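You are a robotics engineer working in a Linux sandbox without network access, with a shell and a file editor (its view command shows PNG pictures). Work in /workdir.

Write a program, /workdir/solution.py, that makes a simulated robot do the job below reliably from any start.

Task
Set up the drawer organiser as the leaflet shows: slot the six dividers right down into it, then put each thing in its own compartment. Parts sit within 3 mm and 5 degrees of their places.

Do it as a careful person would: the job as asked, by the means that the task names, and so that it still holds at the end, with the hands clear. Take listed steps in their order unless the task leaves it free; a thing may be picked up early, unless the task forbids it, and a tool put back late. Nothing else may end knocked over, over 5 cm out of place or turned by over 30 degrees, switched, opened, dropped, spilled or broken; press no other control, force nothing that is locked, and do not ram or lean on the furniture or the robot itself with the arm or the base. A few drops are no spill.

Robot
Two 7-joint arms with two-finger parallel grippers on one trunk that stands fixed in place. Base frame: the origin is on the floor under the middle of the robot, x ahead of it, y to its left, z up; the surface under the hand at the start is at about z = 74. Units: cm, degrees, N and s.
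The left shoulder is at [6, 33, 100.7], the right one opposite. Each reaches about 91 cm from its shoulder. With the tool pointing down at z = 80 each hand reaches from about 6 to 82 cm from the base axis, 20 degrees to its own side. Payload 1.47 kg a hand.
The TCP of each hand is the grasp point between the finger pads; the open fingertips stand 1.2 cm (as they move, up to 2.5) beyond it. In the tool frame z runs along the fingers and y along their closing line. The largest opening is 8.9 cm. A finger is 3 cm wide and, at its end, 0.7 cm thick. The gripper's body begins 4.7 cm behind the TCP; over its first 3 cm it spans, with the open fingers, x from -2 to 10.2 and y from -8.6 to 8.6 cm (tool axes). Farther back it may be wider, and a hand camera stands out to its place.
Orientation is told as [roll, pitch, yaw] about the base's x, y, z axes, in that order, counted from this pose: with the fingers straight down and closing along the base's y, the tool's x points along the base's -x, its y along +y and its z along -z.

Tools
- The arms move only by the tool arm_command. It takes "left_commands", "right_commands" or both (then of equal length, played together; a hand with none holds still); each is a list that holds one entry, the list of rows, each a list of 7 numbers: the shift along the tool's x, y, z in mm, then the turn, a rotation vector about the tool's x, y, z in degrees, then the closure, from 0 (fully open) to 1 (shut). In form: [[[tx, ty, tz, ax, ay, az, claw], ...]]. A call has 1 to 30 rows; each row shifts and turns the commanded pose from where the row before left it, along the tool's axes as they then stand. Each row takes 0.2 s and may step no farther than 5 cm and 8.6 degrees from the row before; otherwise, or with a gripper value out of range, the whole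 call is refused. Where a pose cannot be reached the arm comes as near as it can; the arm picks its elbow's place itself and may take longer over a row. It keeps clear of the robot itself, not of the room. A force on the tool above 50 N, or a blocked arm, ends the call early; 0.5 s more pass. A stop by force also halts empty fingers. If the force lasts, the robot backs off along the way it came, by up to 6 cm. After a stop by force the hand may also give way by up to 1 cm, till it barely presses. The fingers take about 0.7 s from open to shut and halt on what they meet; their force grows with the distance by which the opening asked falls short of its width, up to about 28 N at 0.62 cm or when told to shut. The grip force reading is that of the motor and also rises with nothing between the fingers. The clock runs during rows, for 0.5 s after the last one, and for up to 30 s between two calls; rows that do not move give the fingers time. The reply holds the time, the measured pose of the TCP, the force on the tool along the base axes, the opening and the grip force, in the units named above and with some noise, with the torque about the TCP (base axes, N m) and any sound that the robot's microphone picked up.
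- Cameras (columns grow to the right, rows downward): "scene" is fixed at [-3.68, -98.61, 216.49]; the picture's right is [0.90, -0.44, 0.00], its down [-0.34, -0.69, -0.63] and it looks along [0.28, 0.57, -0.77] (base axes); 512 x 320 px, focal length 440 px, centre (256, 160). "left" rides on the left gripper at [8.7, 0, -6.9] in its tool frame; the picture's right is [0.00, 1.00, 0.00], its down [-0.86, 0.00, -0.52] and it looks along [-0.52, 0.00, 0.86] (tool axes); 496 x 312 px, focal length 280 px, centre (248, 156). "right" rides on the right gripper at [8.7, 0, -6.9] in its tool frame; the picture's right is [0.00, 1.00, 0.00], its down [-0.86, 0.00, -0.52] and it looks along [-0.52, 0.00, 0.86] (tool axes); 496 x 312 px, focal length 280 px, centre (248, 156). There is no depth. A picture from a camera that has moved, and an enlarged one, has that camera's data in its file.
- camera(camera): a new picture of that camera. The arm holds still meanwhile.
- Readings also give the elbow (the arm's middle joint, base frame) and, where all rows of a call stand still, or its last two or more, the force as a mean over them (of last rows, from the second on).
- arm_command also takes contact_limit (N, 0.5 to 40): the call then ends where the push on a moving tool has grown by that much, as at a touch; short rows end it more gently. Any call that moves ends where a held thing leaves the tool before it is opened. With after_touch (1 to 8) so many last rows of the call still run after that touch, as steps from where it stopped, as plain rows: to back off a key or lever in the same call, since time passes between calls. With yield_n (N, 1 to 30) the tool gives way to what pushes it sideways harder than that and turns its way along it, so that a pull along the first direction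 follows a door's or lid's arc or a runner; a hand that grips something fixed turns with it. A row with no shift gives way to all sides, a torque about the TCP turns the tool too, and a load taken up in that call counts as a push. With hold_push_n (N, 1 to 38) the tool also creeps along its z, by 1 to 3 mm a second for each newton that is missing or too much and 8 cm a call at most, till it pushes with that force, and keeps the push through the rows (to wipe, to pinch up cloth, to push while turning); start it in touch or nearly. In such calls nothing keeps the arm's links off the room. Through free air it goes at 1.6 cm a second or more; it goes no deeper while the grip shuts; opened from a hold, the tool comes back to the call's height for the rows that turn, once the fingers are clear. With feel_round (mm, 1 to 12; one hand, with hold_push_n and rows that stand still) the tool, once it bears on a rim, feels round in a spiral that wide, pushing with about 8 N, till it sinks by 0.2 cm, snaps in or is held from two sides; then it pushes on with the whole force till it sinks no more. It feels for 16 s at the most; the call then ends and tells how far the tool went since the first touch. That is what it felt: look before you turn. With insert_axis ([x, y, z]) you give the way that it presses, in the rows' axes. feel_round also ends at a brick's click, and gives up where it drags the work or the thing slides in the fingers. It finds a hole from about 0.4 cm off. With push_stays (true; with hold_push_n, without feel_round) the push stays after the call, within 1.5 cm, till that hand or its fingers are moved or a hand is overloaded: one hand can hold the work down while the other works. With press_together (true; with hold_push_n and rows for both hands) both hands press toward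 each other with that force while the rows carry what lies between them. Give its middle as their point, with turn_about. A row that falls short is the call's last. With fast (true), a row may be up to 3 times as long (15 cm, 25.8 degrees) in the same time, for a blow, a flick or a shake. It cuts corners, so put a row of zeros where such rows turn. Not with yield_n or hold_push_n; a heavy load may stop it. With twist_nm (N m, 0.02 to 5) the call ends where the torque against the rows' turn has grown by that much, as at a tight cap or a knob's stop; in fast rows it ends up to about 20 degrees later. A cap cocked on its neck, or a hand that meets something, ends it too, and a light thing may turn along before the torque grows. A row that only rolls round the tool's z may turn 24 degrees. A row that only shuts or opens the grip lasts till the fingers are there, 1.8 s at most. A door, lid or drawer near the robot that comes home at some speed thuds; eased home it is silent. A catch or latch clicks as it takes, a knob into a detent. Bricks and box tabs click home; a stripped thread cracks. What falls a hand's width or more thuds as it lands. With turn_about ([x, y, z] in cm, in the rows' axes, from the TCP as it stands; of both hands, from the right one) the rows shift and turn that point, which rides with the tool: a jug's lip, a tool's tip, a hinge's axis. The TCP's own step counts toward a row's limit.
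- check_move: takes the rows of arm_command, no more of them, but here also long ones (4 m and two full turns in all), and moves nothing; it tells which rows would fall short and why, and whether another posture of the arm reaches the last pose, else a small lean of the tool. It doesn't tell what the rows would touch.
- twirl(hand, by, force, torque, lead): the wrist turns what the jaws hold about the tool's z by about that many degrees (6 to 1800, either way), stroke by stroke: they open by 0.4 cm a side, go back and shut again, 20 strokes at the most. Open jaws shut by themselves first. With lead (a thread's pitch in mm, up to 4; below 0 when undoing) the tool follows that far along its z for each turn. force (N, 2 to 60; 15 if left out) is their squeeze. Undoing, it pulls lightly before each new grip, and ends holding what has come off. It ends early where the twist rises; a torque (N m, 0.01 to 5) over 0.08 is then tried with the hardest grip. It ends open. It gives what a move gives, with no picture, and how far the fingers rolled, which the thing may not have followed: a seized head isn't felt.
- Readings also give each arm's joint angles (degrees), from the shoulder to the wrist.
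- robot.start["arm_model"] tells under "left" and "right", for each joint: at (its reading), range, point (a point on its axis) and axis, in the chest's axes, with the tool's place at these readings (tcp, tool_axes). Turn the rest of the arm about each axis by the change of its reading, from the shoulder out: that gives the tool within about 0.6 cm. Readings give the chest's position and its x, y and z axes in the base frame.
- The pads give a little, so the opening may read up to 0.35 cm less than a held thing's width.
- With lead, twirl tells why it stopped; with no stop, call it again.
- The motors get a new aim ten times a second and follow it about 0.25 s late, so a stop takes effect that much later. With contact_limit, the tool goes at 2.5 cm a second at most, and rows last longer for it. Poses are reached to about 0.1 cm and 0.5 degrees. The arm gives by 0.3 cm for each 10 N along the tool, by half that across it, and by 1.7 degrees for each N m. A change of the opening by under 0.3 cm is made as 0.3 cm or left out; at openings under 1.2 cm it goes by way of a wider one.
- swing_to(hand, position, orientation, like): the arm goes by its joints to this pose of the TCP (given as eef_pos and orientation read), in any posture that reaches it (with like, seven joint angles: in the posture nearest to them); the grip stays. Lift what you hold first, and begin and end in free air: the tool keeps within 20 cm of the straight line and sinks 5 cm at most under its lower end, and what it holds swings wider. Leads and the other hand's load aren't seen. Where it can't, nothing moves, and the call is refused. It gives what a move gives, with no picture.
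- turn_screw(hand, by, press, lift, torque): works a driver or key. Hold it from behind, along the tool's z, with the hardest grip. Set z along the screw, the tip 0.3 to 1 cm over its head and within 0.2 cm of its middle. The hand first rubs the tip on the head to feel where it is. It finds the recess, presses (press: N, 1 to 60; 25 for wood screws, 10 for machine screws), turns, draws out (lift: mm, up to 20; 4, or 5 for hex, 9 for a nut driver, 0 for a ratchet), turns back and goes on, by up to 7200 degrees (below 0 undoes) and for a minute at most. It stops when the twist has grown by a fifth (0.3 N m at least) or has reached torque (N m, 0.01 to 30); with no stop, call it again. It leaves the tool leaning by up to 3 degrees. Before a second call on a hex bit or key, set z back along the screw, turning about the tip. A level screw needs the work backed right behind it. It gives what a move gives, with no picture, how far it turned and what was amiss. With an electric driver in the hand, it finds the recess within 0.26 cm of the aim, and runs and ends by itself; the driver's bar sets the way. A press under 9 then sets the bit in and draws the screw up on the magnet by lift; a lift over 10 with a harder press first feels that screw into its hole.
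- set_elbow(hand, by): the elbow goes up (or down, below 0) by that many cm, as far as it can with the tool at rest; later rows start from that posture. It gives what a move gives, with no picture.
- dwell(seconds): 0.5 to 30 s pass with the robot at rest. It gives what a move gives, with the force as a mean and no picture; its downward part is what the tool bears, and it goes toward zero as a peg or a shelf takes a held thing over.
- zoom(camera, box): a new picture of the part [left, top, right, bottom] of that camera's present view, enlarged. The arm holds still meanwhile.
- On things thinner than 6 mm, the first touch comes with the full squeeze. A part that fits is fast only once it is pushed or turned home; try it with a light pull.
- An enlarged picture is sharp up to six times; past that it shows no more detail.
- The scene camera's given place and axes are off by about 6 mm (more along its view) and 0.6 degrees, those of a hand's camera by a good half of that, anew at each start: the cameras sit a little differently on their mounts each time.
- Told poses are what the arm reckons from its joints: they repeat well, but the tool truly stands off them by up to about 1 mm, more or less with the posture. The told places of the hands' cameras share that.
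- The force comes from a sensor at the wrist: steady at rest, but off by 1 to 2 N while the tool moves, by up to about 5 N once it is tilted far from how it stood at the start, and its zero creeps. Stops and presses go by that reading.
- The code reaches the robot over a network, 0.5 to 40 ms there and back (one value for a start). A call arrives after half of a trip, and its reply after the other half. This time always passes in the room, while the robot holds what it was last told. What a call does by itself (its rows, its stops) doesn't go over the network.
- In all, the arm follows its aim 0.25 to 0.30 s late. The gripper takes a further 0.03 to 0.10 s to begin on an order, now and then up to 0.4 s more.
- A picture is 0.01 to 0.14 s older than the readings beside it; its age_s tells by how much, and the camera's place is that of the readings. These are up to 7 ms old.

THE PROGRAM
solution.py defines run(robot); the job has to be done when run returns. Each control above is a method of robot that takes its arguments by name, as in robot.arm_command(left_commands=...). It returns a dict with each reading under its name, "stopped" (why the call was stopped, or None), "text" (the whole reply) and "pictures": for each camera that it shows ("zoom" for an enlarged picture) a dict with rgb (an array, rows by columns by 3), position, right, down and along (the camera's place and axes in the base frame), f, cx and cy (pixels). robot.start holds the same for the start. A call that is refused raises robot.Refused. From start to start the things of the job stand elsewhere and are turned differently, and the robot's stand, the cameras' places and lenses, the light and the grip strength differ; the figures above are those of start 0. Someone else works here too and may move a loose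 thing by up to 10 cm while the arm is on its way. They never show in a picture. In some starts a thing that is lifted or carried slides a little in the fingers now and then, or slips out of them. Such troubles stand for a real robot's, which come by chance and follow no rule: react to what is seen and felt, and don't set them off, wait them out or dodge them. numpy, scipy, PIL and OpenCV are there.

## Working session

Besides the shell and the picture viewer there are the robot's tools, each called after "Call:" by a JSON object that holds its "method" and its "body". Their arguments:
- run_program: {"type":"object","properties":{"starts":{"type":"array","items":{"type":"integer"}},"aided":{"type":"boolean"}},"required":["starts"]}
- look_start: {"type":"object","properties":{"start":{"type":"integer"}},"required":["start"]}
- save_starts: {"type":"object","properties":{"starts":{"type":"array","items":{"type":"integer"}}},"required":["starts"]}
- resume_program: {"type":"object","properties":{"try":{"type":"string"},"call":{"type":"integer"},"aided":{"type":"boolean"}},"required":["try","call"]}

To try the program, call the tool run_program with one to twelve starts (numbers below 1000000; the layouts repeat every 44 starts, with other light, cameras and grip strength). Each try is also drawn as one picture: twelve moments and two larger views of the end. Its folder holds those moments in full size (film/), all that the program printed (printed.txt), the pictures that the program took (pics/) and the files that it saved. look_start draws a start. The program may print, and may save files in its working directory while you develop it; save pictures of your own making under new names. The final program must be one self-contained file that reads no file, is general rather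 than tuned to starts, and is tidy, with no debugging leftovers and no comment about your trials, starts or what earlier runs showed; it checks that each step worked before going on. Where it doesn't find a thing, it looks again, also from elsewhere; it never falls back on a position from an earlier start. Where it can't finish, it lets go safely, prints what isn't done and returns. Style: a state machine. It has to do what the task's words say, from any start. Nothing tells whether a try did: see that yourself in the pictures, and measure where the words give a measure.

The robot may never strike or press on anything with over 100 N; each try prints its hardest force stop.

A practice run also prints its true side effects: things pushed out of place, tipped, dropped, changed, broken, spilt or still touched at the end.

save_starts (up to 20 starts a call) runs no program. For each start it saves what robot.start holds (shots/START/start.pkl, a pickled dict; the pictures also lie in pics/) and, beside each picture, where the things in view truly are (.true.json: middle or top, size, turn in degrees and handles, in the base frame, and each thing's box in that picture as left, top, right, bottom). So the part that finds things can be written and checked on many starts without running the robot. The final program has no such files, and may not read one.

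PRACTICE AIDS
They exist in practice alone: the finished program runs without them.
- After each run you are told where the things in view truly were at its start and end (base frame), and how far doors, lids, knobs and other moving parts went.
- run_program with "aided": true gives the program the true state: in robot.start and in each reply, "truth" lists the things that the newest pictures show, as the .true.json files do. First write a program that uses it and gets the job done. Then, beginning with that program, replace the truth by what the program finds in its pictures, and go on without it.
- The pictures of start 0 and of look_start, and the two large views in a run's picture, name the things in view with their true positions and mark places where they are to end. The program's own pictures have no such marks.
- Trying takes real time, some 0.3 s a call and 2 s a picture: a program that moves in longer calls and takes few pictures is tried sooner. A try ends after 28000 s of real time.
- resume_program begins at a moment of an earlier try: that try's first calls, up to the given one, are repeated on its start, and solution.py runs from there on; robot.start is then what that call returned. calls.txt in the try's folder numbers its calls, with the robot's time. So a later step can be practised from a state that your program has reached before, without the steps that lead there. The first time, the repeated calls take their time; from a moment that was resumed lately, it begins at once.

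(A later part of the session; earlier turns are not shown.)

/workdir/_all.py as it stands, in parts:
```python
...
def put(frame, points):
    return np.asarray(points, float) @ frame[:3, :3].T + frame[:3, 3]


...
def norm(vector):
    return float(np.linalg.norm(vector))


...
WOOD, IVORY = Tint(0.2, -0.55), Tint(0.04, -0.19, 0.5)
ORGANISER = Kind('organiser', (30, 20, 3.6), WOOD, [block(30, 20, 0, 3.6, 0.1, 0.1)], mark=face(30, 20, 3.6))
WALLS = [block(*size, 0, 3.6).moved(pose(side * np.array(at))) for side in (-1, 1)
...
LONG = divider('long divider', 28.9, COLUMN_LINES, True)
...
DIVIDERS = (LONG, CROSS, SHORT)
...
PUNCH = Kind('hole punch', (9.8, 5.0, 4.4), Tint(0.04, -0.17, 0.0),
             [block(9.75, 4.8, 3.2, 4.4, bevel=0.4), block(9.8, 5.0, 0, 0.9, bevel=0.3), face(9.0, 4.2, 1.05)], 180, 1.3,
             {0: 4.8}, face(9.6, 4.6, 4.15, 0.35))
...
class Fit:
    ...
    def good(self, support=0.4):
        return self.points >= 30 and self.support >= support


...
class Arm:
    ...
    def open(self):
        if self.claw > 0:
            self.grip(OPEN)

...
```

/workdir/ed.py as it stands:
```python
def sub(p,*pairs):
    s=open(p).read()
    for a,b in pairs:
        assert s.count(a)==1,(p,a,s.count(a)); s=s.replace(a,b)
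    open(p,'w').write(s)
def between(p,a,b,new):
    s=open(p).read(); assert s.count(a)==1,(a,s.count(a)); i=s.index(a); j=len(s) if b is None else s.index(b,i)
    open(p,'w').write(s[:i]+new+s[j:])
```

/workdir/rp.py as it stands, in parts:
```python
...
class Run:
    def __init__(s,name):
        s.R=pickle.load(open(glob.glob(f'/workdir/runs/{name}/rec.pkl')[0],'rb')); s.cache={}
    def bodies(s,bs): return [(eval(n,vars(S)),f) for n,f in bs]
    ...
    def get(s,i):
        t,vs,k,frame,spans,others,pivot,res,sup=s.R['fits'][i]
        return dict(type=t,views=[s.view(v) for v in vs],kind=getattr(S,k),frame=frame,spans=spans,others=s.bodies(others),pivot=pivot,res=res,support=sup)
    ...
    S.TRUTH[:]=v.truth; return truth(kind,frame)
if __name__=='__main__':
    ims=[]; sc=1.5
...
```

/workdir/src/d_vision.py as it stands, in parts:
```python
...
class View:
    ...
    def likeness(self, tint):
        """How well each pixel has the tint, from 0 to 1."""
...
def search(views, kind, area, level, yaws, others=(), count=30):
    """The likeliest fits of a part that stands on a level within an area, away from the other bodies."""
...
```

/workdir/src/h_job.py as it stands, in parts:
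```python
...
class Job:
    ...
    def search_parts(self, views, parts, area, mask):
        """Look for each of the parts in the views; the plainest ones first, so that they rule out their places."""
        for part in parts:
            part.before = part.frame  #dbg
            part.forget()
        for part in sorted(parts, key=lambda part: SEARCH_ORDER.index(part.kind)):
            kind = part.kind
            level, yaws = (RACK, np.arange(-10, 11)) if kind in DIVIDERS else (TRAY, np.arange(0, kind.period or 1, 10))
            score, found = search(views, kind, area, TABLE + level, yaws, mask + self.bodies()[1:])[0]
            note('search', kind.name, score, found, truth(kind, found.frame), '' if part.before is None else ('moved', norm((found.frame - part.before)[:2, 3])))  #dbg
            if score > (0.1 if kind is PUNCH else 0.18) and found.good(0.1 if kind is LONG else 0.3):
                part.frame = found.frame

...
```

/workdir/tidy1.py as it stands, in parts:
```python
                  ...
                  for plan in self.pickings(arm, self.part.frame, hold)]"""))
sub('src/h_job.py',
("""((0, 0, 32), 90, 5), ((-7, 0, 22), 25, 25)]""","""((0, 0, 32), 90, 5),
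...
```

View /workdir/pics/v.png

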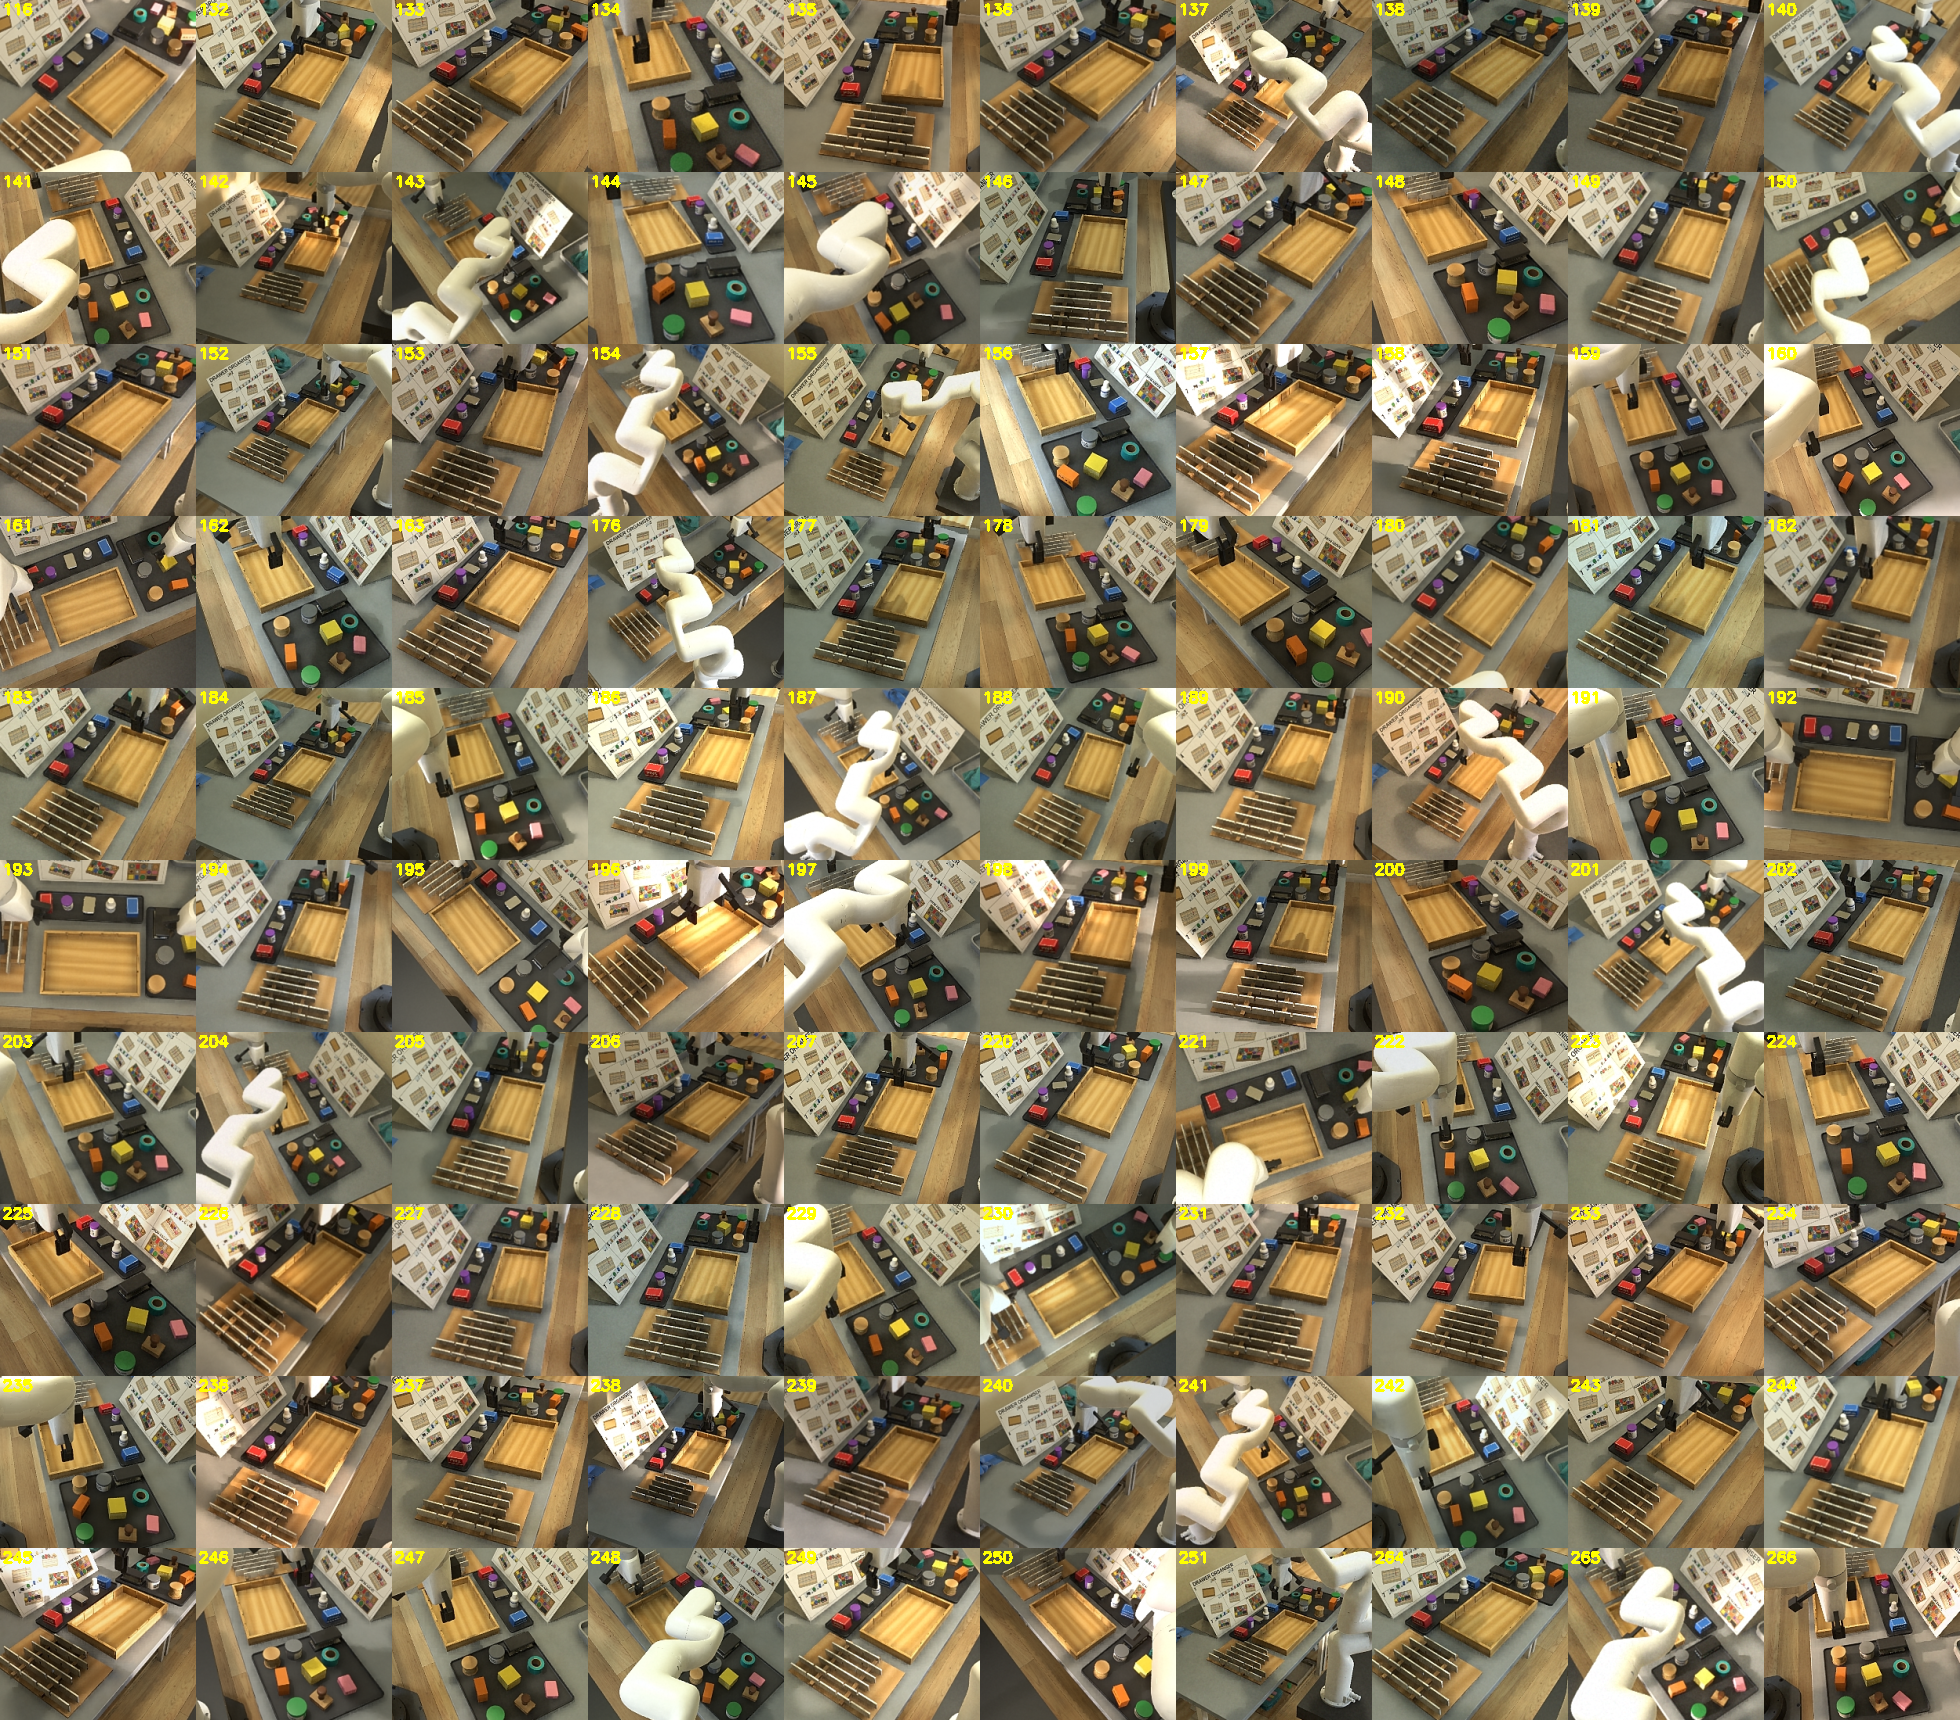

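```bash
cd /workdir && python - <<'EOF'
from ed import *
between('src/d_vision.py','    def likeness(self, tint):','    def free_pixels','''    def likeness(self, tint):
        """How well each pixel has the tint, from 0 to 1. In glare a colour fades toward white, which counts for less."""
        if tint not in self.likenesses:
            soft = cv2.GaussianBlur(self.rgb, (0, 0), 0.6)
            logs, bright, full = np.log(soft + 0.047), self.rgb.max(2), np.array([tint.red, tint.blue])
            colour = logs[..., ::2] - logs[..., 1:2]
            left = np.clip(colour @ full / (full @ full), np.interp(soft.max(2), (0.9, 0.96), (1, 0.1)), 1)
            off = np.linalg.norm(colour - left[..., None] * full, axis=2)
            spread = (0.12 + 0.12 * np.hypot(tint.red, tint.blue + 0.15)) * (0.35 + 0.65 * left)
            lit = np.clip(2.5 * bright / max(tint.darkest, 1e-3) - 1.5, 0, 1) * np.clip(3 - 2 * bright / tint.brightest, 0, 1)
            self.likenesses[tint] = (np.exp(-0.5 * (off / spread) ** 2) * lit * (0.6 + 0.4 * left)).astype(np.float32)
        return self.likenesses[tint]

''')
EOF
cat > t42.py <<'EOF'
# redo the first search round of each run, in order, with the current code; also report the best wrong candidate
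from rp import *
from multiprocessing import Pool
import os
S.note=lambda *a:None
def job(d):
    r=Run(os.path.basename(d)); out=[]; groups={}
    for i,f in enumerate(r.R['fits']):
        if f[0]=='search' and f[2] not in (None,'ORGANISER'): groups.setdefault(tuple(v[0] for v in f[1]),[]).append(i)
    for idx in [g for g in groups.values() if len(g)>5][:int(sys.argv[2])]:
        g0=r.get(idx[0]); views=g0['views']; others=list(g0['others']); T=[t for v in views for t in v.truth]
        for i in idx:
            f=r.R['fits'][i]; kind=getattr(S,f[2])
            res=search(views,kind,f[3],*f[4],others); sc,ft=res[0]; c=put(ft.frame,kind.middle)
            ts=[t['centre'] for t in T if t['name']==kind.name] or [put(f[7],kind.middle)]
            err=min(norm((c-t)[:2]) for t in ts)
            wr=[(s,x) for s,x in search(views,kind,f[3],*f[4],others+[(kind.solids,ft.frame)],count=8)[:1]] if kind not in DIVIDERS else []
            out.append((os.path.basename(d),f[2],sc,ft.support,err,*[(s,x.support) for s,x in wr]))
            if err<1 or sc>.18: others.append((kind.solids,ft.frame))
    return out
if __name__=='__main__':
    ds=[d for p in sys.argv[1].split(',') for d in sorted(glob.glob(f'runs/{p}')) if os.path.exists(d+'/rec.pkl')]
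    with Pool(2) as p: D=sum(p.map(job,ds,1),[])
    pickle.dump(D,open('searches.pkl','wb'))
    for k in dict.fromkeys(d[1] for d in D):
        E=[d for d in D if d[1]==k and d[4]<.6]; W=[d[5] for d in E if len(d)>5]
        print('%-8s n %d score min %.2f med %.2f support min %.2f  s*s2 min %.3f err max %.2f'%(k,len(E),min(d[2] for d in E),np.median([d[2] for d in E]),min(d[3] for d in E),min(d[2]*d[3]**2 for d in E),max(d[4] for d in E)),'| wrong: score max %.2f s*s2 max %.3f'%(max(w[0] for w in W),max(w[0]*w[1]**2 for w in W)) if W else '')
    for d in D:
        if d[4]>=.6 or d[2]<.22 or d[3]<.4: print(d[:2],np.array(d[2:5]),np.array(d[5:]))
EOF
time OMP_NUM_THREADS=1 python t42.py '025_start*' 2
```

```text
CROSS    n 36 score min 0.40 med 0.65 support min 0.62  s*s2 min 0.219 err max 0.16 
LONG     n 24 score min 0.31 med 0.49 support min 0.49  s*s2 min 0.087 err max 0.20 
SHORT    n 12 score min 0.51 med 0.67 support min 0.61  s*s2 min 0.241 err max 0.12 
MEMO     n 12 score min 0.49 med 0.59 support min 0.88  s*s2 min 0.411 err max 0.13 | wrong: score max 0.21 s*s2 max 0.014
STAPLES  n 12 score min 0.33 med 0.42 support min 0.66  s*s2 min 0.177 err max 0.16 | wrong: score max 0.16 s*s2 max 0.013
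PINS     n 12 score min 0.39 med 0.47 support min 0.65  s*s2 min 0.200 err max 0.00 | wrong: score max 0.30 s*s2 max 0.040
CLIPS    n 12 score min 0.58 med 0.64 support min 0.72  s*s2 min 0.298 err max 0.14 | wrong: score max 0.07 s*s2 max 0.023
PASTE    n 12 score min 0.57 med 0.69 support min 0.81  s*s2 min 0.418 err max 0.12 | wrong: score max 0.10 s*s2 max 0.006
TAPE     n 12 score min 0.37 med 0.41 support min 0.86  s*s2 min 0.280 err max 0.00 | wrong: score max 0.08 s*s2 max 0.007
BATTERY  n 12 score min 0.50 med 0.67 support min 0.86  s*s2 min 0.412 err max 0.09 | wrong: score max 0.26 s*s2 max 0.029
RUBBER   n 12 score min 0.39 med 0.65 support min 0.87  s*s2 min 0.366 err max 0.13 | wrong: score max 0.20 s*s2 max 0.041
TWINE    n 12 score min 0.54 med 0.66 support min 0.76  s*s2 min 0.360 err max 0.00 | wrong: score max 0.21 s*s2 max 0.039
STAMP    n 12 score min 0.26 med 0.46 support min 0.76  s*s2 min 0.168 err max 0.11 | wrong: score max 0.27 s*s2 max 0.036
BOTTLE   n 12 score min 0.34 med 0.42 support min 0.79  s*s2 min 0.219 err max 0.14 | wrong: score max 0.17 s*s2 max 0.023
BANDS    n 12 score min 0.53 med 0.59 support min 0.84  s*s2 min 0.385 err max 0.00 | wrong: score max 0.22 s*s2 max 0.018
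TIN      n 12 score min 0.49 med 0.58 support min 0.68  s*s2 min 0.267 err max 0.00 | wrong: score max 0.26 s*s2 max 0.032
PUNCH    n 12 score min 0.25 med 0.33 support min 0.50  s*s2 min 0.078 err max 0.18 | wrong: score max 0.25 s*s2 max 0.048
real	2m14.630s
user	4m17.763s
sys	0m1.098s
```

```bash
cd /workdir && time OMP_NUM_THREADS=1 python t42.py '018_start*,017_start*,014_start*' 2
```

```text
CROSS    n 57 score min 0.49 med 0.65 support min 0.56  s*s2 min 0.206 err max 0.29 
LONG     n 38 score min 0.40 med 0.49 support min 0.47  s*s2 min 0.099 err max 0.25 
SHORT    n 19 score min 0.52 med 0.65 support min 0.47  s*s2 min 0.154 err max 0.13 
MEMO     n 17 score min 0.43 med 0.65 support min 0.81  s*s2 min 0.380 err max 0.12 | wrong: score max 0.20 s*s2 max 0.028
STAPLES  n 17 score min 0.37 med 0.40 support min 0.65  s*s2 min 0.165 err max 0.18 | wrong: score max 0.12 s*s2 max 0.012
PINS     n 17 score min 0.43 med 0.50 support min 0.56  s*s2 min 0.136 err max 0.02 | wrong: score max 0.12 s*s2 max 0.012
CLIPS    n 17 score min 0.52 med 0.65 support min 0.72  s*s2 min 0.280 err max 0.13 | wrong: score max 0.08 s*s2 max 0.021
PASTE    n 17 score min 0.64 med 0.70 support min 0.65  s*s2 min 0.273 err max 0.18 | wrong: score max 0.07 s*s2 max 0.009
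TAPE     n 17 score min 0.36 med 0.41 support min 0.78  s*s2 min 0.243 err max 0.00 | wrong: score max 0.07 s*s2 max 0.004
BATTERY  n 17 score min 0.56 med 0.69 support min 0.87  s*s2 min 0.493 err max 0.18 | wrong: score max 0.26 s*s2 max 0.034
RUBBER   n 17 score min 0.51 med 0.63 support min 0.86  s*s2 min 0.435 err max 0.15 | wrong: score max 0.16 s*s2 max 0.043
TWINE    n 17 score min 0.35 med 0.68 support min 0.64  s*s2 min 0.185 err max 0.00 | wrong: score max 0.20 s*s2 max 0.042
STAMP    n 17 score min 0.36 med 0.47 support min 0.75  s*s2 min 0.244 err max 0.12 | wrong: score max 0.28 s*s2 max 0.039
BOTTLE   n 17 score min 0.36 med 0.44 support min 0.67  s*s2 min 0.161 err max 0.18 | wrong: score max 0.23 s*s2 max 0.023
BANDS    n 17 score min 0.30 med 0.56 support min 0.65  s*s2 min 0.213 err max 0.00 | wrong: score max 0.23 s*s2 max 0.025
TIN      n 17 score min 0.40 med 0.56 support min 0.62  s*s2 min 0.194 err max 0.00 | wrong: score max 0.24 s*s2 max 0.034
PUNCH    n 17 score min 0.18 med 0.32 support min 0.52  s*s2 min 0.058 err max 0.25 | wrong: score max 0.26 s*s2 max 0.027
('018_start29', 'PUNCH') [0.18 0.56 0.05] [[0.15 0.09]]
real	3m18.560s
user	6m11.638s
sys	0m1.283s
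```

```bash
cd /workdir && grep -n "if score > (0.1" -B3 -A3 src/h_job.py | cut -c1-200 && python - <<'EOF'
from ed import *
sub('src/h_job.py',
("""            if score > (0.1 if kind is PUNCH else 0.18) and found.good(0.1 if kind is LONG else 0.3):
""","""            if kind is LONG:    # its ends may be out of sight
                seen = score > 0.18 and found.good(0.1)
            else:
                seen = score * found.support ** 2 > (0.03 if kind is PUNCH else 0.06) and found.good(0.3)
            if seen:
"""))
EOF
python build.py
```

```text
154-            level, yaws = (RACK, np.arange(-10, 11)) if kind in DIVIDERS else (TRAY, np.arange(0, kind.period or 1, 10))
155-            score, found = search(views, kind, area, TABLE + level, yaws, mask + self.bodies()[1:])[0]
156-            note('search', kind.name, score, found, truth(kind, found.frame), '' if part.before is None else ('moved', norm((found.frame - part.before)[:2, 3])))  #dbg
157:            if score > (0.1 if kind is PUNCH else 0.18) and found.good(0.1 if kind is LONG else 0.3):
158-                part.frame = found.frame
159-
160-    def search_around(self, part, middle):
1850 lines
```

Call:
{"method": "run_program", "body": {"starts": [116,137,157,158,196,223,230,238,245,226,265,142], "aided": true}}

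```text
start 116: the program ran to its end; ended at 1154 s after 625 calls; force stops 0; side effects: none; picture: runs/031_start116/film.png
truly, at the start (base frame, cm): drawer organiser middle [52.9, 17.3, 75.8], turned -93.0 degrees; long divider middle [59.5, 53.5, 76.0], turned 0.0 degrees; long divider middle [59.5, 50.3, 76.0], turned 0.0 degrees; cross divider middle [59.5, 47.1, 76.0], turned 0.0 degrees; cross divider middle [59.5, 43.9, 76.0], turned 0.0 degrees; cross divider middle [59.5, 40.7, 76.0], turned 0.0 degrees; short divider middle [59.5, 37.5, 76.0], turned 0.0 degrees; memo cube middle [56.1, -17.7, 76.5], turned 9.0 degrees; staple box middle [73.0, 3.3, 76.1], turned -87.0 degrees; paper clip tub middle [49.2, -28.0, 76.4], turned -84.0 degrees; hole punch middle [65.6, -7.2, 76.6], turned 6.0 degrees; address stamp middle [58.9, -27.0, 77.3], turned -64.0 degrees; correction fluid bottle middle [74.0, 8.9, 77.7], turned 7.0 degrees; battery carton middle [46.3, -17.7, 77.0], turned 38.0 degrees; paste pot middle [75.6, 23.5, 77.0], turned -81.0 degrees; block rubber middle [64.7, -24.3, 75.4], turned 101.0 degrees
truly, at the end (base frame, cm): drawer organiser middle [52.9, 17.3, 75.8], turned -93.0 degrees; long divider middle [50.3, 17.4, 75.9], turned -93.0 degrees; long divider middle [55.5, 17.2, 75.9], turned -93.0 degrees; cross divider middle [53.1, 20.5, 75.9], turned -3.0 degrees; cross divider middle [52.7, 14.1, 75.9], turned -3.0 degrees; cross divider middle [53.4, 25.2, 75.9], turned -3.0 degrees; short divider middle [55.5, 9.2, 75.9], turned -3.0 degrees; memo cube middle [47.5, 28.8, 76.6], turned -4.0 degrees; staple box middle [47.3, 23.2, 76.2], turned -93.0 degrees; paper clip tub middle [47.1, 17.7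, 76.5], turned -42.0 degrees; hole punch middle [46.3, 9.0, 76.7], turned 87.0 degrees; address stamp middle [53.5, 28.5, 77.4], turned -94.0 degrees; correction fluid bottle middle [53.2, 22.9, 77.8], turned 4.0 degrees; battery carton middle [53.0, 17.4, 77.1], turned 86.0 degrees; paste pot middle [52.5, 11.6, 77.1], turned -83.0 degrees; block rubber middle [52.3, 6.2, 75.5], turned 87.0 degrees
All parts are in their places.

start 137: the program ran to its end; ended at 1185 s after 652 calls; force stops 0; side effects: none; picture: runs/031_start137/film.png
truly, at the start (base frame, cm): drawer organiser middle [47.3, 13.1, 75.8], turned -88.0 degrees; long divider middle [54.5, 48.5, 76.0], turned 0.0 degrees; long divider middle [54.5, 45.3, 76.0], turned 0.0 degrees; cross divider middle [54.5, 42.1, 76.0], turned 0.0 degrees; cross divider middle [54.5, 38.9, 76.0], turned 0.0 degrees; cross divider middle [54.5, 35.7, 76.0], turned 0.0 degrees; short divider middle [54.5, 32.5, 76.0], turned 0.0 degrees; memo cube middle [55.5, -21.5, 76.5], turned 129.0 degrees; staple box middle [68.0, -1.7, 76.1], turned -87.0 degrees; paper clip tub middle [44.3, -30.2, 76.4], turned -90.0 degrees; hole punch middle [62.8, -11.2, 76.6], turned 0.0 degrees; address stamp middle [54.0, -30.2, 77.3], turned -70.0 degrees; correction fluid bottle middle [68.0, 5.3, 77.7], turned -90.0 degrees; battery carton middle [44.0, -21.0, 77.0], turned -102.0 degrees; paste pot middle [68.0, 19.3, 77.0], turned -90.0 degrees; block rubber middle [63.8, -29.8, 75.4], turned -115.0 degrees
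truly, at the end (base frame, cm): drawer organiser middle [47.3, 13.2, 75.8], turned -88.0 degrees; long divider middle [44.7, 13.1, 75.9], turned -88.0 degrees; long divider middle [49.9, 13.3, 75.9], turned -88.0 degrees; cross divider middle [47.4, 10.0, 75.9], turned 2.0 degrees; cross divider middle [47.1, 21.2, 75.9], turned 2.0 degrees; cross divider middle [47.2, 16.4, 75.9], turned 2.0 degrees; short divider middle [50.6, 5.3, 75.9], turned 2.0 degrees; memo cube middle [41.0, 24.3, 76.6], turned -178.0 degrees; staple box middle [41.1, 18.6, 76.2], turned -87.0 degrees; paper clip tub middle [41.2, 13.0, 76.5], turned -83.0 degrees; hole punch middle [41.5, 4.2, 76.7], turned 92.0 degrees; address stamp middle [46.9, 24.4, 77.4], turned -88.0 degrees; correction fluid bottle middle [47.1, 18.8, 77.8], turned -89.0 degrees; battery carton middle [47.3, 13.2, 77.1], turned -88.0 degrees; paste pot middle [47.5, 7.5, 77.1], turned -104.0 degrees; block rubber middle [47.7, 1.9, 75.5], turned -90.0 degrees
Pick: the paper clip tub is not where it was
Place: the left hand was stopped: stopped in row 4 (left hand): the held thing left the tool; the commanded pose is now the measured one
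All parts are in their places.

start 157: the program ran to its end; ended at 1092 s after 596 calls; force stops 0; side effects: none; picture: runs/031_start157/film.png
truly, at the start (base frame, cm): drawer organiser middle [50.4, 12.0, 75.8], turned -93.0 degrees; long divider middle [54.5, 48.5, 76.0], turned 0.0 degrees; long divider middle [54.5, 45.3, 76.0], turned 0.0 degrees; cross divider middle [54.5, 42.1, 76.0], turned 0.0 degrees; cross divider middle [54.5, 38.9, 76.0], turned 0.0 degrees; cross divider middle [54.5, 35.7, 76.0], turned 0.0 degrees; short divider middle [54.5, 32.5, 76.0], turned 0.0 degrees; memo cube middle [51.3, -22.1, 76.5], turned -81.0 degrees; staple box middle [68.0, -1.7, 76.1], turned -87.0 degrees; paper clip tub middle [42.0, -31.4, 76.4], turned -90.0 degrees; hole punch middle [60.4, -12.2, 76.6], turned 0.0 degrees; address stamp middle [51.7, -31.3, 77.3], turned -70.0 degrees; correction fluid bottle middle [67.3, 4.3, 77.7], turned 83.0 degrees; battery carton middle [41.6, -22.2, 77.0], turned -102.0 degrees; paste pot middle [68.0, 19.3, 77.0], turned -90.0 degrees; block rubber middle [61.5, -30.8, 75.4], turned -115.0 degrees
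truly, at the end (base frame, cm): drawer organiser middle [50.4, 12.1, 75.8], turned -93.0 degrees; long divider middle [47.8, 12.2, 75.9], turned -93.0 degrees; long divider middle [52.9, 12.0, 75.9], turned -93.0 degrees; cross divider middle [50.5, 15.3, 75.9], turned -3.0 degrees; cross divider middle [50.7, 20.1, 75.9], turned -3.0 degrees; cross divider middle [50.2, 8.9, 75.9], turned -3.0 degrees; short divider middle [53.0, 3.9, 75.9], turned -2.0 degrees; memo cube middle [44.8, 23.6, 76.6], turned -93.0 degrees; staple box middle [44.6, 18.0, 76.2], turned -92.0 degrees; hole punch middle [43.9, 3.6, 76.7], turned 87.0 degrees; address stamp middle [50.9, 23.3, 77.4], turned -92.0 degrees; correction fluid bottle middle [50.6, 17.6, 77.8], turned 80.0 degrees; battery carton middle [50.3, 12.0, 77.1], turned -93.0 degrees; paste pot middle [50.2, 6.4, 77.1], turned -93.0 degrees; block rubber middle [49.8, 0.9, 75.5], turned -94.0 degrees; washi tape roll middle [56.9, 22.9, 76.0], turned -122.0 degrees
All parts are in their places.

start 158: the program ran to its end; ended at 1114 s after 621 calls; force stops 0; side effects: none; picture: runs/031_start158/film.png
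truly, at the start (base frame, cm): drawer organiser middle [38.2, 1.2, 75.8], turned -93.0 degrees; long divider middle [41.6, 38.7, 76.0], turned -1.0 degrees; long divider middle [41.6, 35.5, 76.0], turned -1.0 degrees; cross divider middle [41.5, 32.3, 76.0], turned -1.0 degrees; cross divider middle [41.5, 29.1, 76.0], turned -1.0 degrees; cross divider middle [41.5, 25.9, 76.0], turned -1.0 degrees; short divider middle [41.4, 22.7, 76.0], turned -1.0 degrees; memo cube middle [42.2, -31.6, 76.5], turned -79.0 degrees; staple box middle [58.0, -11.7, 76.1], turned -87.0 degrees; paper clip tub middle [33.3, -41.2, 76.4], turned -88.0 degrees; hole punch middle [50.9, -21.5, 76.6], turned 2.0 degrees; address stamp middle [40.7, -40.2, 77.3], turned 114.0 degrees; correction fluid bottle middle [58.0, -4.7, 77.7], turned -90.0 degrees; battery carton middle [32.6, -32.1, 77.0], turned -100.0 degrees; paste pot middle [58.0, 9.3, 77.0], turned -90.0 degrees; block rubber middle [49.5, -38.7, 75.4], turned 88.0 degrees
truly, at the end (base frame, cm): drawer organiser middle [38.2, 1.1, 75.8], turned -93.0 degrees; long divider middle [35.6, 1.2, 75.9], turned -93.0 degrees; long divider middle [40.8, 1.0, 75.9], turned -93.0 degrees; cross divider middle [38.6, 9.1, 75.9], turned -3.0 degrees; cross divider middle [38.4, 4.3, 75.9], turned -2.0 degrees; cross divider middle [38.0, -2.1, 75.9], turned -3.0 degrees; short divider middle [40.9, -7.0, 75.9], turned -2.0 degrees; memo cube middle [32.8, 12.6, 76.6], turned -93.0 degrees; staple box middle [32.4, 7.0, 76.2], turned -94.0 degrees; paper clip tub middle [32.2, 1.4, 76.5], turned -15.0 degrees; hole punch middle [31.7, -7.4, 76.7], turned 87.0 degrees; address stamp middle [38.7, 12.2, 77.4], turned 87.0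 degrees; correction fluid bottle middle [38.4, 6.6, 77.8], turned -92.0 degrees; battery carton middle [38.3, 1.1, 77.1], turned -92.0 degrees; paste pot middle [38.0, -4.5, 77.1], turned -93.0 degrees; block rubber middle [37.6, -10.1, 75.5], turned 87.0 degrees
Pick: the memo cube is not where it was
All parts are in their places.

start 196: the program ran to its end; ended at 1071 s after 576 calls; force stops 0; side effects: none; picture: runs/031_start196/film.png
truly, at the start (base frame, cm): drawer organiser middle [56.1, 11.5, 75.8], turned -91.0 degrees; long divider middle [61.0, 49.2, 76.0], turned 2.0 degrees; long divider middle [61.1, 46.0, 76.0], turned 2.0 degrees; cross divider middle [61.2, 42.8, 76.0], turned 2.0 degrees; cross divider middle [61.3, 39.6, 76.0], turned 2.0 degrees; cross divider middle [61.4, 36.4, 76.0], turned 2.0 degrees; short divider middle [61.5, 33.2, 76.0], turned 2.0 degrees; memo cube middle [57.3, -22.4, 76.5], turned -93.0 degrees; staple box middle [73.0, -1.7, 76.1], turned -87.0 degrees; paper clip tub middle [49.3, -30.2, 76.4], turned -90.0 degrees; hole punch middle [67.8, -11.2, 76.6], turned 0.0 degrees; address stamp middle [61.4, -31.3, 77.3], turned 55.0 degrees; correction fluid bottle middle [76.0, 5.4, 77.7], turned -99.0 degrees; battery carton middle [49.0, -21.0, 77.0], turned -102.0 degrees; paste pot middle [73.4, 20.1, 77.0], turned 36.0 degrees; block rubber middle [68.2, -31.6, 75.4], turned 100.0 degrees
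truly, at the end (base frame, cm): drawer organiser middle [56.2, 11.5, 75.8], turned -91.0 degrees; long divider middle [53.6, 11.6, 75.9], turned -91.0 degrees; long divider middle [58.7, 11.5, 75.9], turned -91.0 degrees; cross divider middle [56.3, 19.5, 75.9], turned -1.0 degrees; cross divider middle [56.2, 14.7, 75.9], turned -1.0 degrees; cross divider middle [56.1, 8.3, 75.9], turned -1.0 degrees; short divider middle [59.1, 3.4, 75.9], turned -1.0 degrees; staple box middle [50.2, 17.2, 76.2], turned -91.0 degrees; hole punch middle [49.9, 2.8, 76.7], turned 89.0 degrees; address stamp middle [56.4, 22.8, 77.4], turned 88.0 degrees; correction fluid bottle middle [56.2, 17.1, 77.8], turned -99.0 degrees; battery carton middle [56.2, 11.6, 77.1], turned -91.0 degrees; paste pot middle [56.1, 5.9, 77.1], turned 34.0 degrees; block rubber middle [55.8, 0.3, 75.5], turned 88.0 degrees; washi tape roll middle [62.4, 22.5, 76.0], turned -1.0 degrees; drawing pin box middle [62.3, 17.0, 76.2], turned -91.0 degrees
All parts are in their places.

start 223: the program ran to its end; ended at 1421 s after 736 calls; force stops 0; side effects: none; picture: runs/031_start223/film.png
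truly, at the start (base frame, cm): drawer organiser middle [52.8, 7.8, 75.8], turned -87.0 degrees; long divider middle [59.5, 43.5, 76.0], turned 0.0 degrees; long divider middle [59.5, 40.3, 76.0], turned 0.0 degrees; cross divider middle [59.5, 37.1, 76.0], turned 0.0 degrees; cross divider middle [59.5, 33.9, 76.0], turned 0.0 degrees; cross divider middle [59.5, 30.7, 76.0], turned 0.0 degrees; short divider middle [59.5, 27.5, 76.0], turned 0.0 degrees; memo cube middle [58.7, -26.0, 76.5], turned -81.0 degrees; staple box middle [73.0, -6.7, 76.1], turned -87.0 degrees; paper clip tub middle [49.3, -35.2, 76.4], turned -90.0 degrees; hole punch middle [67.8, -16.2, 76.6], turned 0.0 degrees; address stamp middle [59.0, -35.2, 77.3], turned -70.0 degrees; correction fluid bottle middle [73.0, 0.3, 77.7], turned -90.0 degrees; battery carton middle [49.0, -26.0, 77.0], turned -102.0 degrees; paste pot middle [75.8, 14.9, 77.0], turned -146.0 degrees; block rubber middle [68.8, -34.8, 75.4], turned -115.0 degrees
truly, at the end (base frame, cm): drawer organiser middle [52.8, 7.8, 75.8], turned -87.0 degrees; long divider middle [55.4, 7.9, 75.9], turned -87.0 degrees; long divider middle [50.2, 7.7, 75.9], turned -87.0 degrees; cross divider middle [52.4, 15.8, 75.9], turned 3.0 degrees; cross divider middle [52.7, 11.0, 75.9], turned 3.0 degrees; cross divider middle [53.0, 4.6, 75.9], turned 3.0 degrees; short divider middle [56.3, 0.0, 75.9], turned 3.0 degrees; memo cube middle [46.3, 18.7, 76.6], turned -87.0 degrees; staple box middle [46.5, 13.1, 76.2], turned -87.0 degrees; paper clip tub middle [46.8, 7.5, 76.5], turned -28.0 degrees; hole punch middle [47.2, -1.3, 76.7], turned 93.0 degrees; address stamp middle [52.2, 19.0, 77.4], turned -87.0 degrees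; correction fluid bottle middle [52.5, 13.5, 77.8], turned -89.0 degrees; battery carton middle [52.8, 7.8, 77.1], turned -87.0 degrees; paste pot middle [53.0, 2.3, 77.1], turned -159.0 degrees; block rubber middle [53.4, -3.4, 75.5], turned -87.0 degrees
Place: the address stamp is not to be seen in the fingers
Place: the address stamp is not to be seen in the fingers
Place: the address stamp is not to be seen in the fingers
Place: the address stamp is not to be seen in the fingers
All parts are in their places.

start 230: the program ran to its end; ended at 1021 s after 563 calls; force stops 0; side effects: none; picture: runs/031_start230/film.png
truly, at the start (base frame, cm): drawer organiser middle [48.9, 10.3, 75.8], turned -89.0 degrees; long divider middle [54.5, 48.5, 76.0], turned 0.0 degrees; long divider middle [54.5, 45.3, 76.0], turned 0.0 degrees; cross divider middle [54.5, 42.1, 76.0], turned 0.0 degrees; cross divider middle [54.5, 38.9, 76.0], turned 0.0 degrees; cross divider middle [54.5, 35.7, 76.0], turned 0.0 degrees; short divider middle [54.5, 32.5, 76.0], turned 0.0 degrees; memo cube middle [53.3, -19.8, 76.5], turned 134.0 degrees; staple box middle [68.0, -1.7, 76.1], turned -87.0 degrees; paper clip tub middle [44.3, -30.2, 76.4], turned -90.0 degrees; hole punch middle [62.8, -11.2, 76.6], turned 0.0 degrees; address stamp middle [54.0, -30.2, 77.3], turned -70.0 degrees; correction fluid bottle middle [68.0, 5.3, 77.7], turned -90.0 degrees; battery carton middle [44.0, -21.0, 77.0], turned -102.0 degrees; paste pot middle [68.0, 19.3, 77.0], turned -90.0 degrees; block rubber middle [64.1, -32.0, 75.4], turned 33.0 degrees
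truly, at the end (base frame, cm): drawer organiser middle [48.9, 10.3, 75.8], turned -89.0 degrees; long divider middle [46.3, 10.2, 75.9], turned -89.0 degrees; long divider middle [51.5, 10.3, 75.9], turned -89.0 degrees; cross divider middle [48.9, 13.5, 75.9], turned 1.0 degrees; cross divider middle [48.9, 18.2, 75.9], turned 1.0 degrees; cross divider middle [48.9, 7.1, 75.9], turned 0.0 degrees; short divider middle [52.1, 2.3, 75.9], turned 1.0 degrees; memo cube middle [42.8, 21.5, 76.6], turned -179.0 degrees; staple box middle [43.0, 15.8, 76.2], turned -90.0 degrees; paper clip tub middle [42.9, 10.2, 76.5], turned -43.0 degrees; hole punch middle [42.9, 1.4, 76.7], turned 90.0 degrees; address stamp middle [48.9, 21.5, 77.4], turned -90.0 degrees; correction fluid bottle middle [48.9, 15.9, 77.8], turned -90.0 degrees; battery carton middle [48.9, 10.2, 77.1], turned -90.0 degrees; paste pot middle [49.1, 4.6, 77.1], turned -105.0 degrees; block rubber middle [49.1, -1.0, 75.5], turned 91.0 degrees
All parts are in their places.

start 238: the program ran to its end; ended at 1056 s after 589 calls; force stops 0; side effects: none; picture: runs/031_start238/film.png
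truly, at the start (base frame, cm): drawer organiser middle [49.9, 5.8, 75.8], turned -93.0 degrees; long divider middle [54.5, 43.5, 76.0], turned 0.0 degrees; long divider middle [54.5, 40.3, 76.0], turned 0.0 degrees; cross divider middle [54.5, 37.1, 76.0], turned 0.0 degrees; cross divider middle [54.5, 33.9, 76.0], turned 0.0 degrees; cross divider middle [54.5, 30.7, 76.0], turned 0.0 degrees; short divider middle [54.5, 27.5, 76.0], turned 0.0 degrees; memo cube middle [51.3, -26.7, 76.5], turned 120.0 degrees; staple box middle [68.0, -6.7, 76.1], turned -87.0 degrees; paper clip tub middle [44.3, -35.2, 76.4], turned -90.0 degrees; hole punch middle [62.8, -16.2, 76.6], turned 0.0 degrees; address stamp middle [54.0, -35.2, 77.3], turned -70.0 degrees; correction fluid bottle middle [68.0, 0.3, 77.7], turned -90.0 degrees; battery carton middle [44.0, -26.0, 77.0], turned -102.0 degrees; paste pot middle [68.0, 14.3, 77.0], turned -90.0 degrees; block rubber middle [60.4, -36.1, 75.4], turned -101.0 degrees
truly, at the end (base frame, cm): drawer organiser middle [49.9, 5.7, 75.8], turned -93.0 degrees; long divider middle [47.3, 5.8, 75.9], turned -93.0 degrees; long divider middle [52.5, 5.5, 75.9], turned -93.0 degrees; cross divider middle [50.3, 13.7, 75.9], turned -3.0 degrees; cross divider middle [50.0, 8.9, 75.9], turned -3.0 degrees; cross divider middle [49.8, 2.5, 75.9], turned -3.0 degrees; short divider middle [52.5, -2.5, 75.9], turned -3.0 degrees; memo cube middle [44.5, 17.2, 76.6], turned 87.0 degrees; staple box middle [44.2, 11.6, 76.2], turned -92.0 degrees; hole punch middle [43.4, -2.8, 76.7], turned 87.0 degrees; address stamp middle [50.4, 16.9, 77.4], turned -93.0 degrees; correction fluid bottle middle [50.0, 11.3, 77.8], turned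 -94.0 degrees; battery carton middle [49.9, 5.6, 77.1], turned -92.0 degrees; paste pot middle [49.6, 0.0, 77.1], turned -94.0 degrees; block rubber middle [49.4, -5.5, 75.5], turned -93.0 degrees; washi tape roll middle [56.4, 16.6, 76.0], turned -63.0 degrees
All parts are in their places.

start 245: the program ran to its end; ended at 1089 s after 598 calls; force stops 0; side effects: none; picture: runs/031_start245/film.png
truly, at the start (base frame, cm): drawer organiser middle [50.4, 12.0, 75.8], turned -93.0 degrees; long divider middle [54.5, 48.5, 76.0], turned 0.0 degrees; long divider middle [54.5, 45.3, 76.0], turned 0.0 degrees; cross divider middle [54.5, 42.1, 76.0], turned 0.0 degrees; cross divider middle [54.5, 38.9, 76.0], turned 0.0 degrees; cross divider middle [54.5, 35.7, 76.0], turned 0.0 degrees; short divider middle [54.5, 32.5, 76.0], turned 0.0 degrees; memo cube middle [51.3, -22.1, 76.5], turned -81.0 degrees; staple box middle [68.0, -1.7, 76.1], turned -87.0 degrees; paper clip tub middle [42.0, -31.4, 76.4], turned -90.0 degrees; hole punch middle [60.4, -12.2, 76.6], turned 0.0 degrees; address stamp middle [51.7, -31.3, 77.3], turned -70.0 degrees; correction fluid bottle middle [67.3, 4.3, 77.7], turned 83.0 degrees; battery carton middle [41.6, -22.2, 77.0], turned -102.0 degrees; paste pot middle [68.0, 19.3, 77.0], turned -90.0 degrees; block rubber middle [61.5, -30.8, 75.4], turned -115.0 degrees
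truly, at the end (base frame, cm): drawer organiser middle [50.3, 11.9, 75.8], turned -93.0 degrees; long divider middle [47.7, 12.0, 75.9], turned -93.0 degrees; long divider middle [52.9, 11.8, 75.9], turned -93.0 degrees; cross divider middle [50.8, 19.9, 75.9], turned -3.0 degrees; cross divider middle [50.1, 8.7, 75.9], turned -3.0 degrees; cross divider middle [50.5, 15.1, 75.9], turned -3.0 degrees; short divider middle [53.0, 3.7, 75.9], turned -3.0 degrees; memo cube middle [45.0, 23.4, 76.6], turned -93.0 degrees; staple box middle [44.7, 17.8, 76.2], turned -94.0 degrees; hole punch middle [43.8, 3.5, 76.7], turned 87.0 degrees; address stamp middle [50.9, 23.2, 77.4], turned -93.0 degrees; correction fluid bottle middle [50.5, 17.5, 77.8], turned 80.0 degrees; battery carton middle [50.3, 11.9, 77.1], turned -93.0 degrees; paste pot middle [50.1, 6.2, 77.1], turned -94.0 degrees; block rubber middle [49.7, 0.8, 75.5], turned -95.0 degrees; washi tape roll middle [57.0, 22.7, 76.0], turned -93.0 degrees
All parts are in their places.

start 226: the program ran to its end; ended at 1098 s after 588 calls; force stops 0; side effects: none; picture: runs/031_start226/film.png
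truly, at the start (base frame, cm): drawer organiser middle [42.9, 15.1, 75.8], turned -93.0 degrees; long divider middle [47.5, 54.4, 76.0], turned -1.0 degrees; long divider middle [47.5, 51.2, 76.0], turned -1.0 degrees; cross divider middle [47.5, 48.0, 76.0], turned -1.0 degrees; cross divider middle [47.4, 44.8, 76.0], turned -1.0 degrees; cross divider middle [47.4, 41.6, 76.0], turned -1.0 degrees; short divider middle [47.4, 38.4, 76.0], turned -1.0 degrees; memo cube middle [46.7, -17.1, 76.5], turned -79.0 degrees; staple box middle [63.0, 3.3, 76.1], turned -87.0 degrees; paper clip tub middle [37.7, -26.7, 76.4], turned -88.0 degrees; hole punch middle [55.4, -7.0, 76.6], turned 2.0 degrees; address stamp middle [47.3, -26.3, 77.3], turned -68.0 degrees; correction fluid bottle middle [61.9, 8.4, 77.7], turned -87.0 degrees; battery carton middle [37.0, -17.5, 77.0], turned -100.0 degrees; paste pot middle [63.0, 24.3, 77.0], turned -90.0 degrees; block rubber middle [57.1, -25.6, 75.4], turned -113.0 degrees
truly, at the end (base frame, cm): drawer organiser middle [42.7, 15.0, 75.8], turned -93.0 degrees; long divider middle [40.1, 15.1, 75.9], turned -93.0 degrees; long divider middle [45.3, 14.9, 75.9], turned -93.0 degrees; cross divider middle [42.9, 18.2, 75.9], turned -3.0 degrees; cross divider middle [43.1, 23.0, 75.9], turned -3.0 degrees; cross divider middle [42.5, 11.8, 75.9], turned -3.0 degrees; short divider middle [45.3, 6.9, 75.9], turned -3.0 degrees; memo cube middle [37.3, 26.6, 76.6], turned -93.0 degrees; staple box middle [37.0, 20.9, 76.2], turned -93.0 degrees; paper clip tub middle [36.7, 15.3, 76.5], turned -91.0 degrees; hole punch middle [36.2, 6.5, 76.7], turned 87.0 degrees; address stamp middle [43.2, 26.2, 77.4], turned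 -92.0 degrees; correction fluid bottle middle [42.9, 20.6, 77.8], turned -90.0 degrees; battery carton middle [42.7, 15.1, 77.1], turned -93.0 degrees; paste pot middle [42.5, 9.4, 77.1], turned -94.0 degrees; washi tape roll middle [49.3, 26.0, 76.0], turned -16.0 degrees
All parts are in their places.

start 265: the program ran to its end; ended at 1095 s after 602 calls; force stops 0; side effects: none; picture: runs/031_start265/film.png
truly, at the start (base frame, cm): drawer organiser middle [47.7, 16.5, 75.8], turned -91.0 degrees; long divider middle [54.5, 53.5, 76.0], turned 0.0 degrees; long divider middle [54.5, 50.3, 76.0], turned 0.0 degrees; cross divider middle [54.5, 47.1, 76.0], turned 0.0 degrees; cross divider middle [54.5, 43.9, 76.0], turned 0.0 degrees; cross divider middle [54.5, 40.7, 76.0], turned 0.0 degrees; short divider middle [54.5, 37.5, 76.0], turned 0.0 degrees; memo cube middle [53.7, -16.0, 76.5], turned -81.0 degrees; staple box middle [68.0, 3.3, 76.1], turned -87.0 degrees; paper clip tub middle [44.3, -25.2, 76.4], turned -90.0 degrees; hole punch middle [62.8, -6.2, 76.6], turned 0.0 degrees; address stamp middle [54.0, -25.2, 77.3], turned -70.0 degrees; correction fluid bottle middle [68.0, 10.3, 77.7], turned -90.0 degrees; battery carton middle [42.7, -14.3, 77.0], turned 169.0 degrees; paste pot middle [68.0, 24.3, 77.0], turned -90.0 degrees; block rubber middle [63.8, -24.8, 75.4], turned -115.0 degrees
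truly, at the end (base frame, cm): drawer organiser middle [47.8, 16.3, 75.8], turned -91.0 degrees; long divider middle [45.2, 16.3, 75.9], turned -91.0 degrees; long divider middle [50.4, 16.2, 75.9], turned -91.0 degrees; cross divider middle [48.0, 24.3, 75.9], turned -1.0 degrees; cross divider middle [47.7, 13.1, 75.9], turned -2.0 degrees; cross divider middle [47.9, 19.5, 75.9], turned -2.0 degrees; short divider middle [50.6, 8.2, 75.9], turned -1.0 degrees; memo cube middle [42.1, 27.6, 76.6], turned -92.0 degrees; staple box middle [42.0, 22.0, 76.2], turned -91.0 degrees; paper clip tub middle [41.9, 16.4, 76.5], turned -46.0 degrees; hole punch middle [41.6, 7.6, 76.7], turned 89.0 degrees; address stamp middle [48.1, 27.5, 77.4], turned -91.0 degrees; correction fluid bottle middle [47.9, 21.9, 77.8], turned -92.0 degrees; battery carton middle [47.8, 16.3, 77.1], turned -91.0 degrees; paste pot middle [47.7, 10.7, 77.1], turned -91.0 degrees; block rubber middle [47.6, 5.1, 75.5], turned -92.0 degrees
Pick: the rubber band tub is not where it was
All parts are in their places.

start 142: the program ran to its end; ended at 1045 s after 570 calls; force stops 0; side effects: none; picture: runs/031_start142/film.png
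truly, at the start (base frame, cm): drawer organiser middle [48.9, 10.3, 75.8], turned -89.0 degrees; long divider middle [54.5, 48.5, 76.0], turned 0.0 degrees; long divider middle [54.5, 45.3, 76.0], turned 0.0 degrees; cross divider middle [54.5, 42.1, 76.0], turned 0.0 degrees; cross divider middle [54.5, 38.9, 76.0], turned 0.0 degrees; cross divider middle [54.5, 35.7, 76.0], turned 0.0 degrees; short divider middle [54.5, 32.5, 76.0], turned 0.0 degrees; memo cube middle [53.3, -19.8, 76.5], turned 134.0 degrees; staple box middle [68.0, -1.7, 76.1], turned -87.0 degrees; paper clip tub middle [44.3, -30.2, 76.4], turned -90.0 degrees; hole punch middle [62.8, -11.2, 76.6], turned 0.0 degrees; address stamp middle [54.0, -30.2, 77.3], turned -70.0 degrees; correction fluid bottle middle [68.0, 5.3, 77.7], turned -90.0 degrees; battery carton middle [44.0, -21.0, 77.0], turned -102.0 degrees; paste pot middle [68.0, 19.3, 77.0], turned -90.0 degrees; block rubber middle [64.1, -32.0, 75.4], turned 33.0 degrees
truly, at the end (base frame, cm): drawer organiser middle [49.0, 10.2, 75.8], turned -89.0 degrees; long divider middle [51.6, 10.2, 75.9], turned -90.0 degrees; long divider middle [46.4, 10.2, 75.9], turned -90.0 degrees; cross divider middle [49.0, 13.4, 75.9], turned 1.0 degrees; cross divider middle [48.9, 18.2, 75.9], turned 1.0 degrees; cross divider middle [49.1, 7.0, 75.9], turned 1.0 degrees; short divider middle [52.1, 2.2, 75.9], turned 1.0 degrees; memo cube middle [42.9, 21.3, 76.6], turned -180.0 degrees; staple box middle [43.0, 15.8, 76.2], turned -90.0 degrees; paper clip tub middle [43.1, 10.2, 76.5], turned -58.0 degrees; hole punch middle [43.0, 1.3, 76.7], turned 91.0 degrees; address stamp middle [48.9, 21.4, 77.4], turned -90.0 degrees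; correction fluid bottle middle [48.8, 15.9, 77.8], turned -90.0 degrees; battery carton middle [49.0, 10.2, 77.1], turned -90.0 degrees; paste pot middle [49.1, 4.7, 77.1], turned -105.0 degrees; block rubber middle [49.1, -1.0, 75.5], turned 89.0 degrees
All parts are in their places.
```

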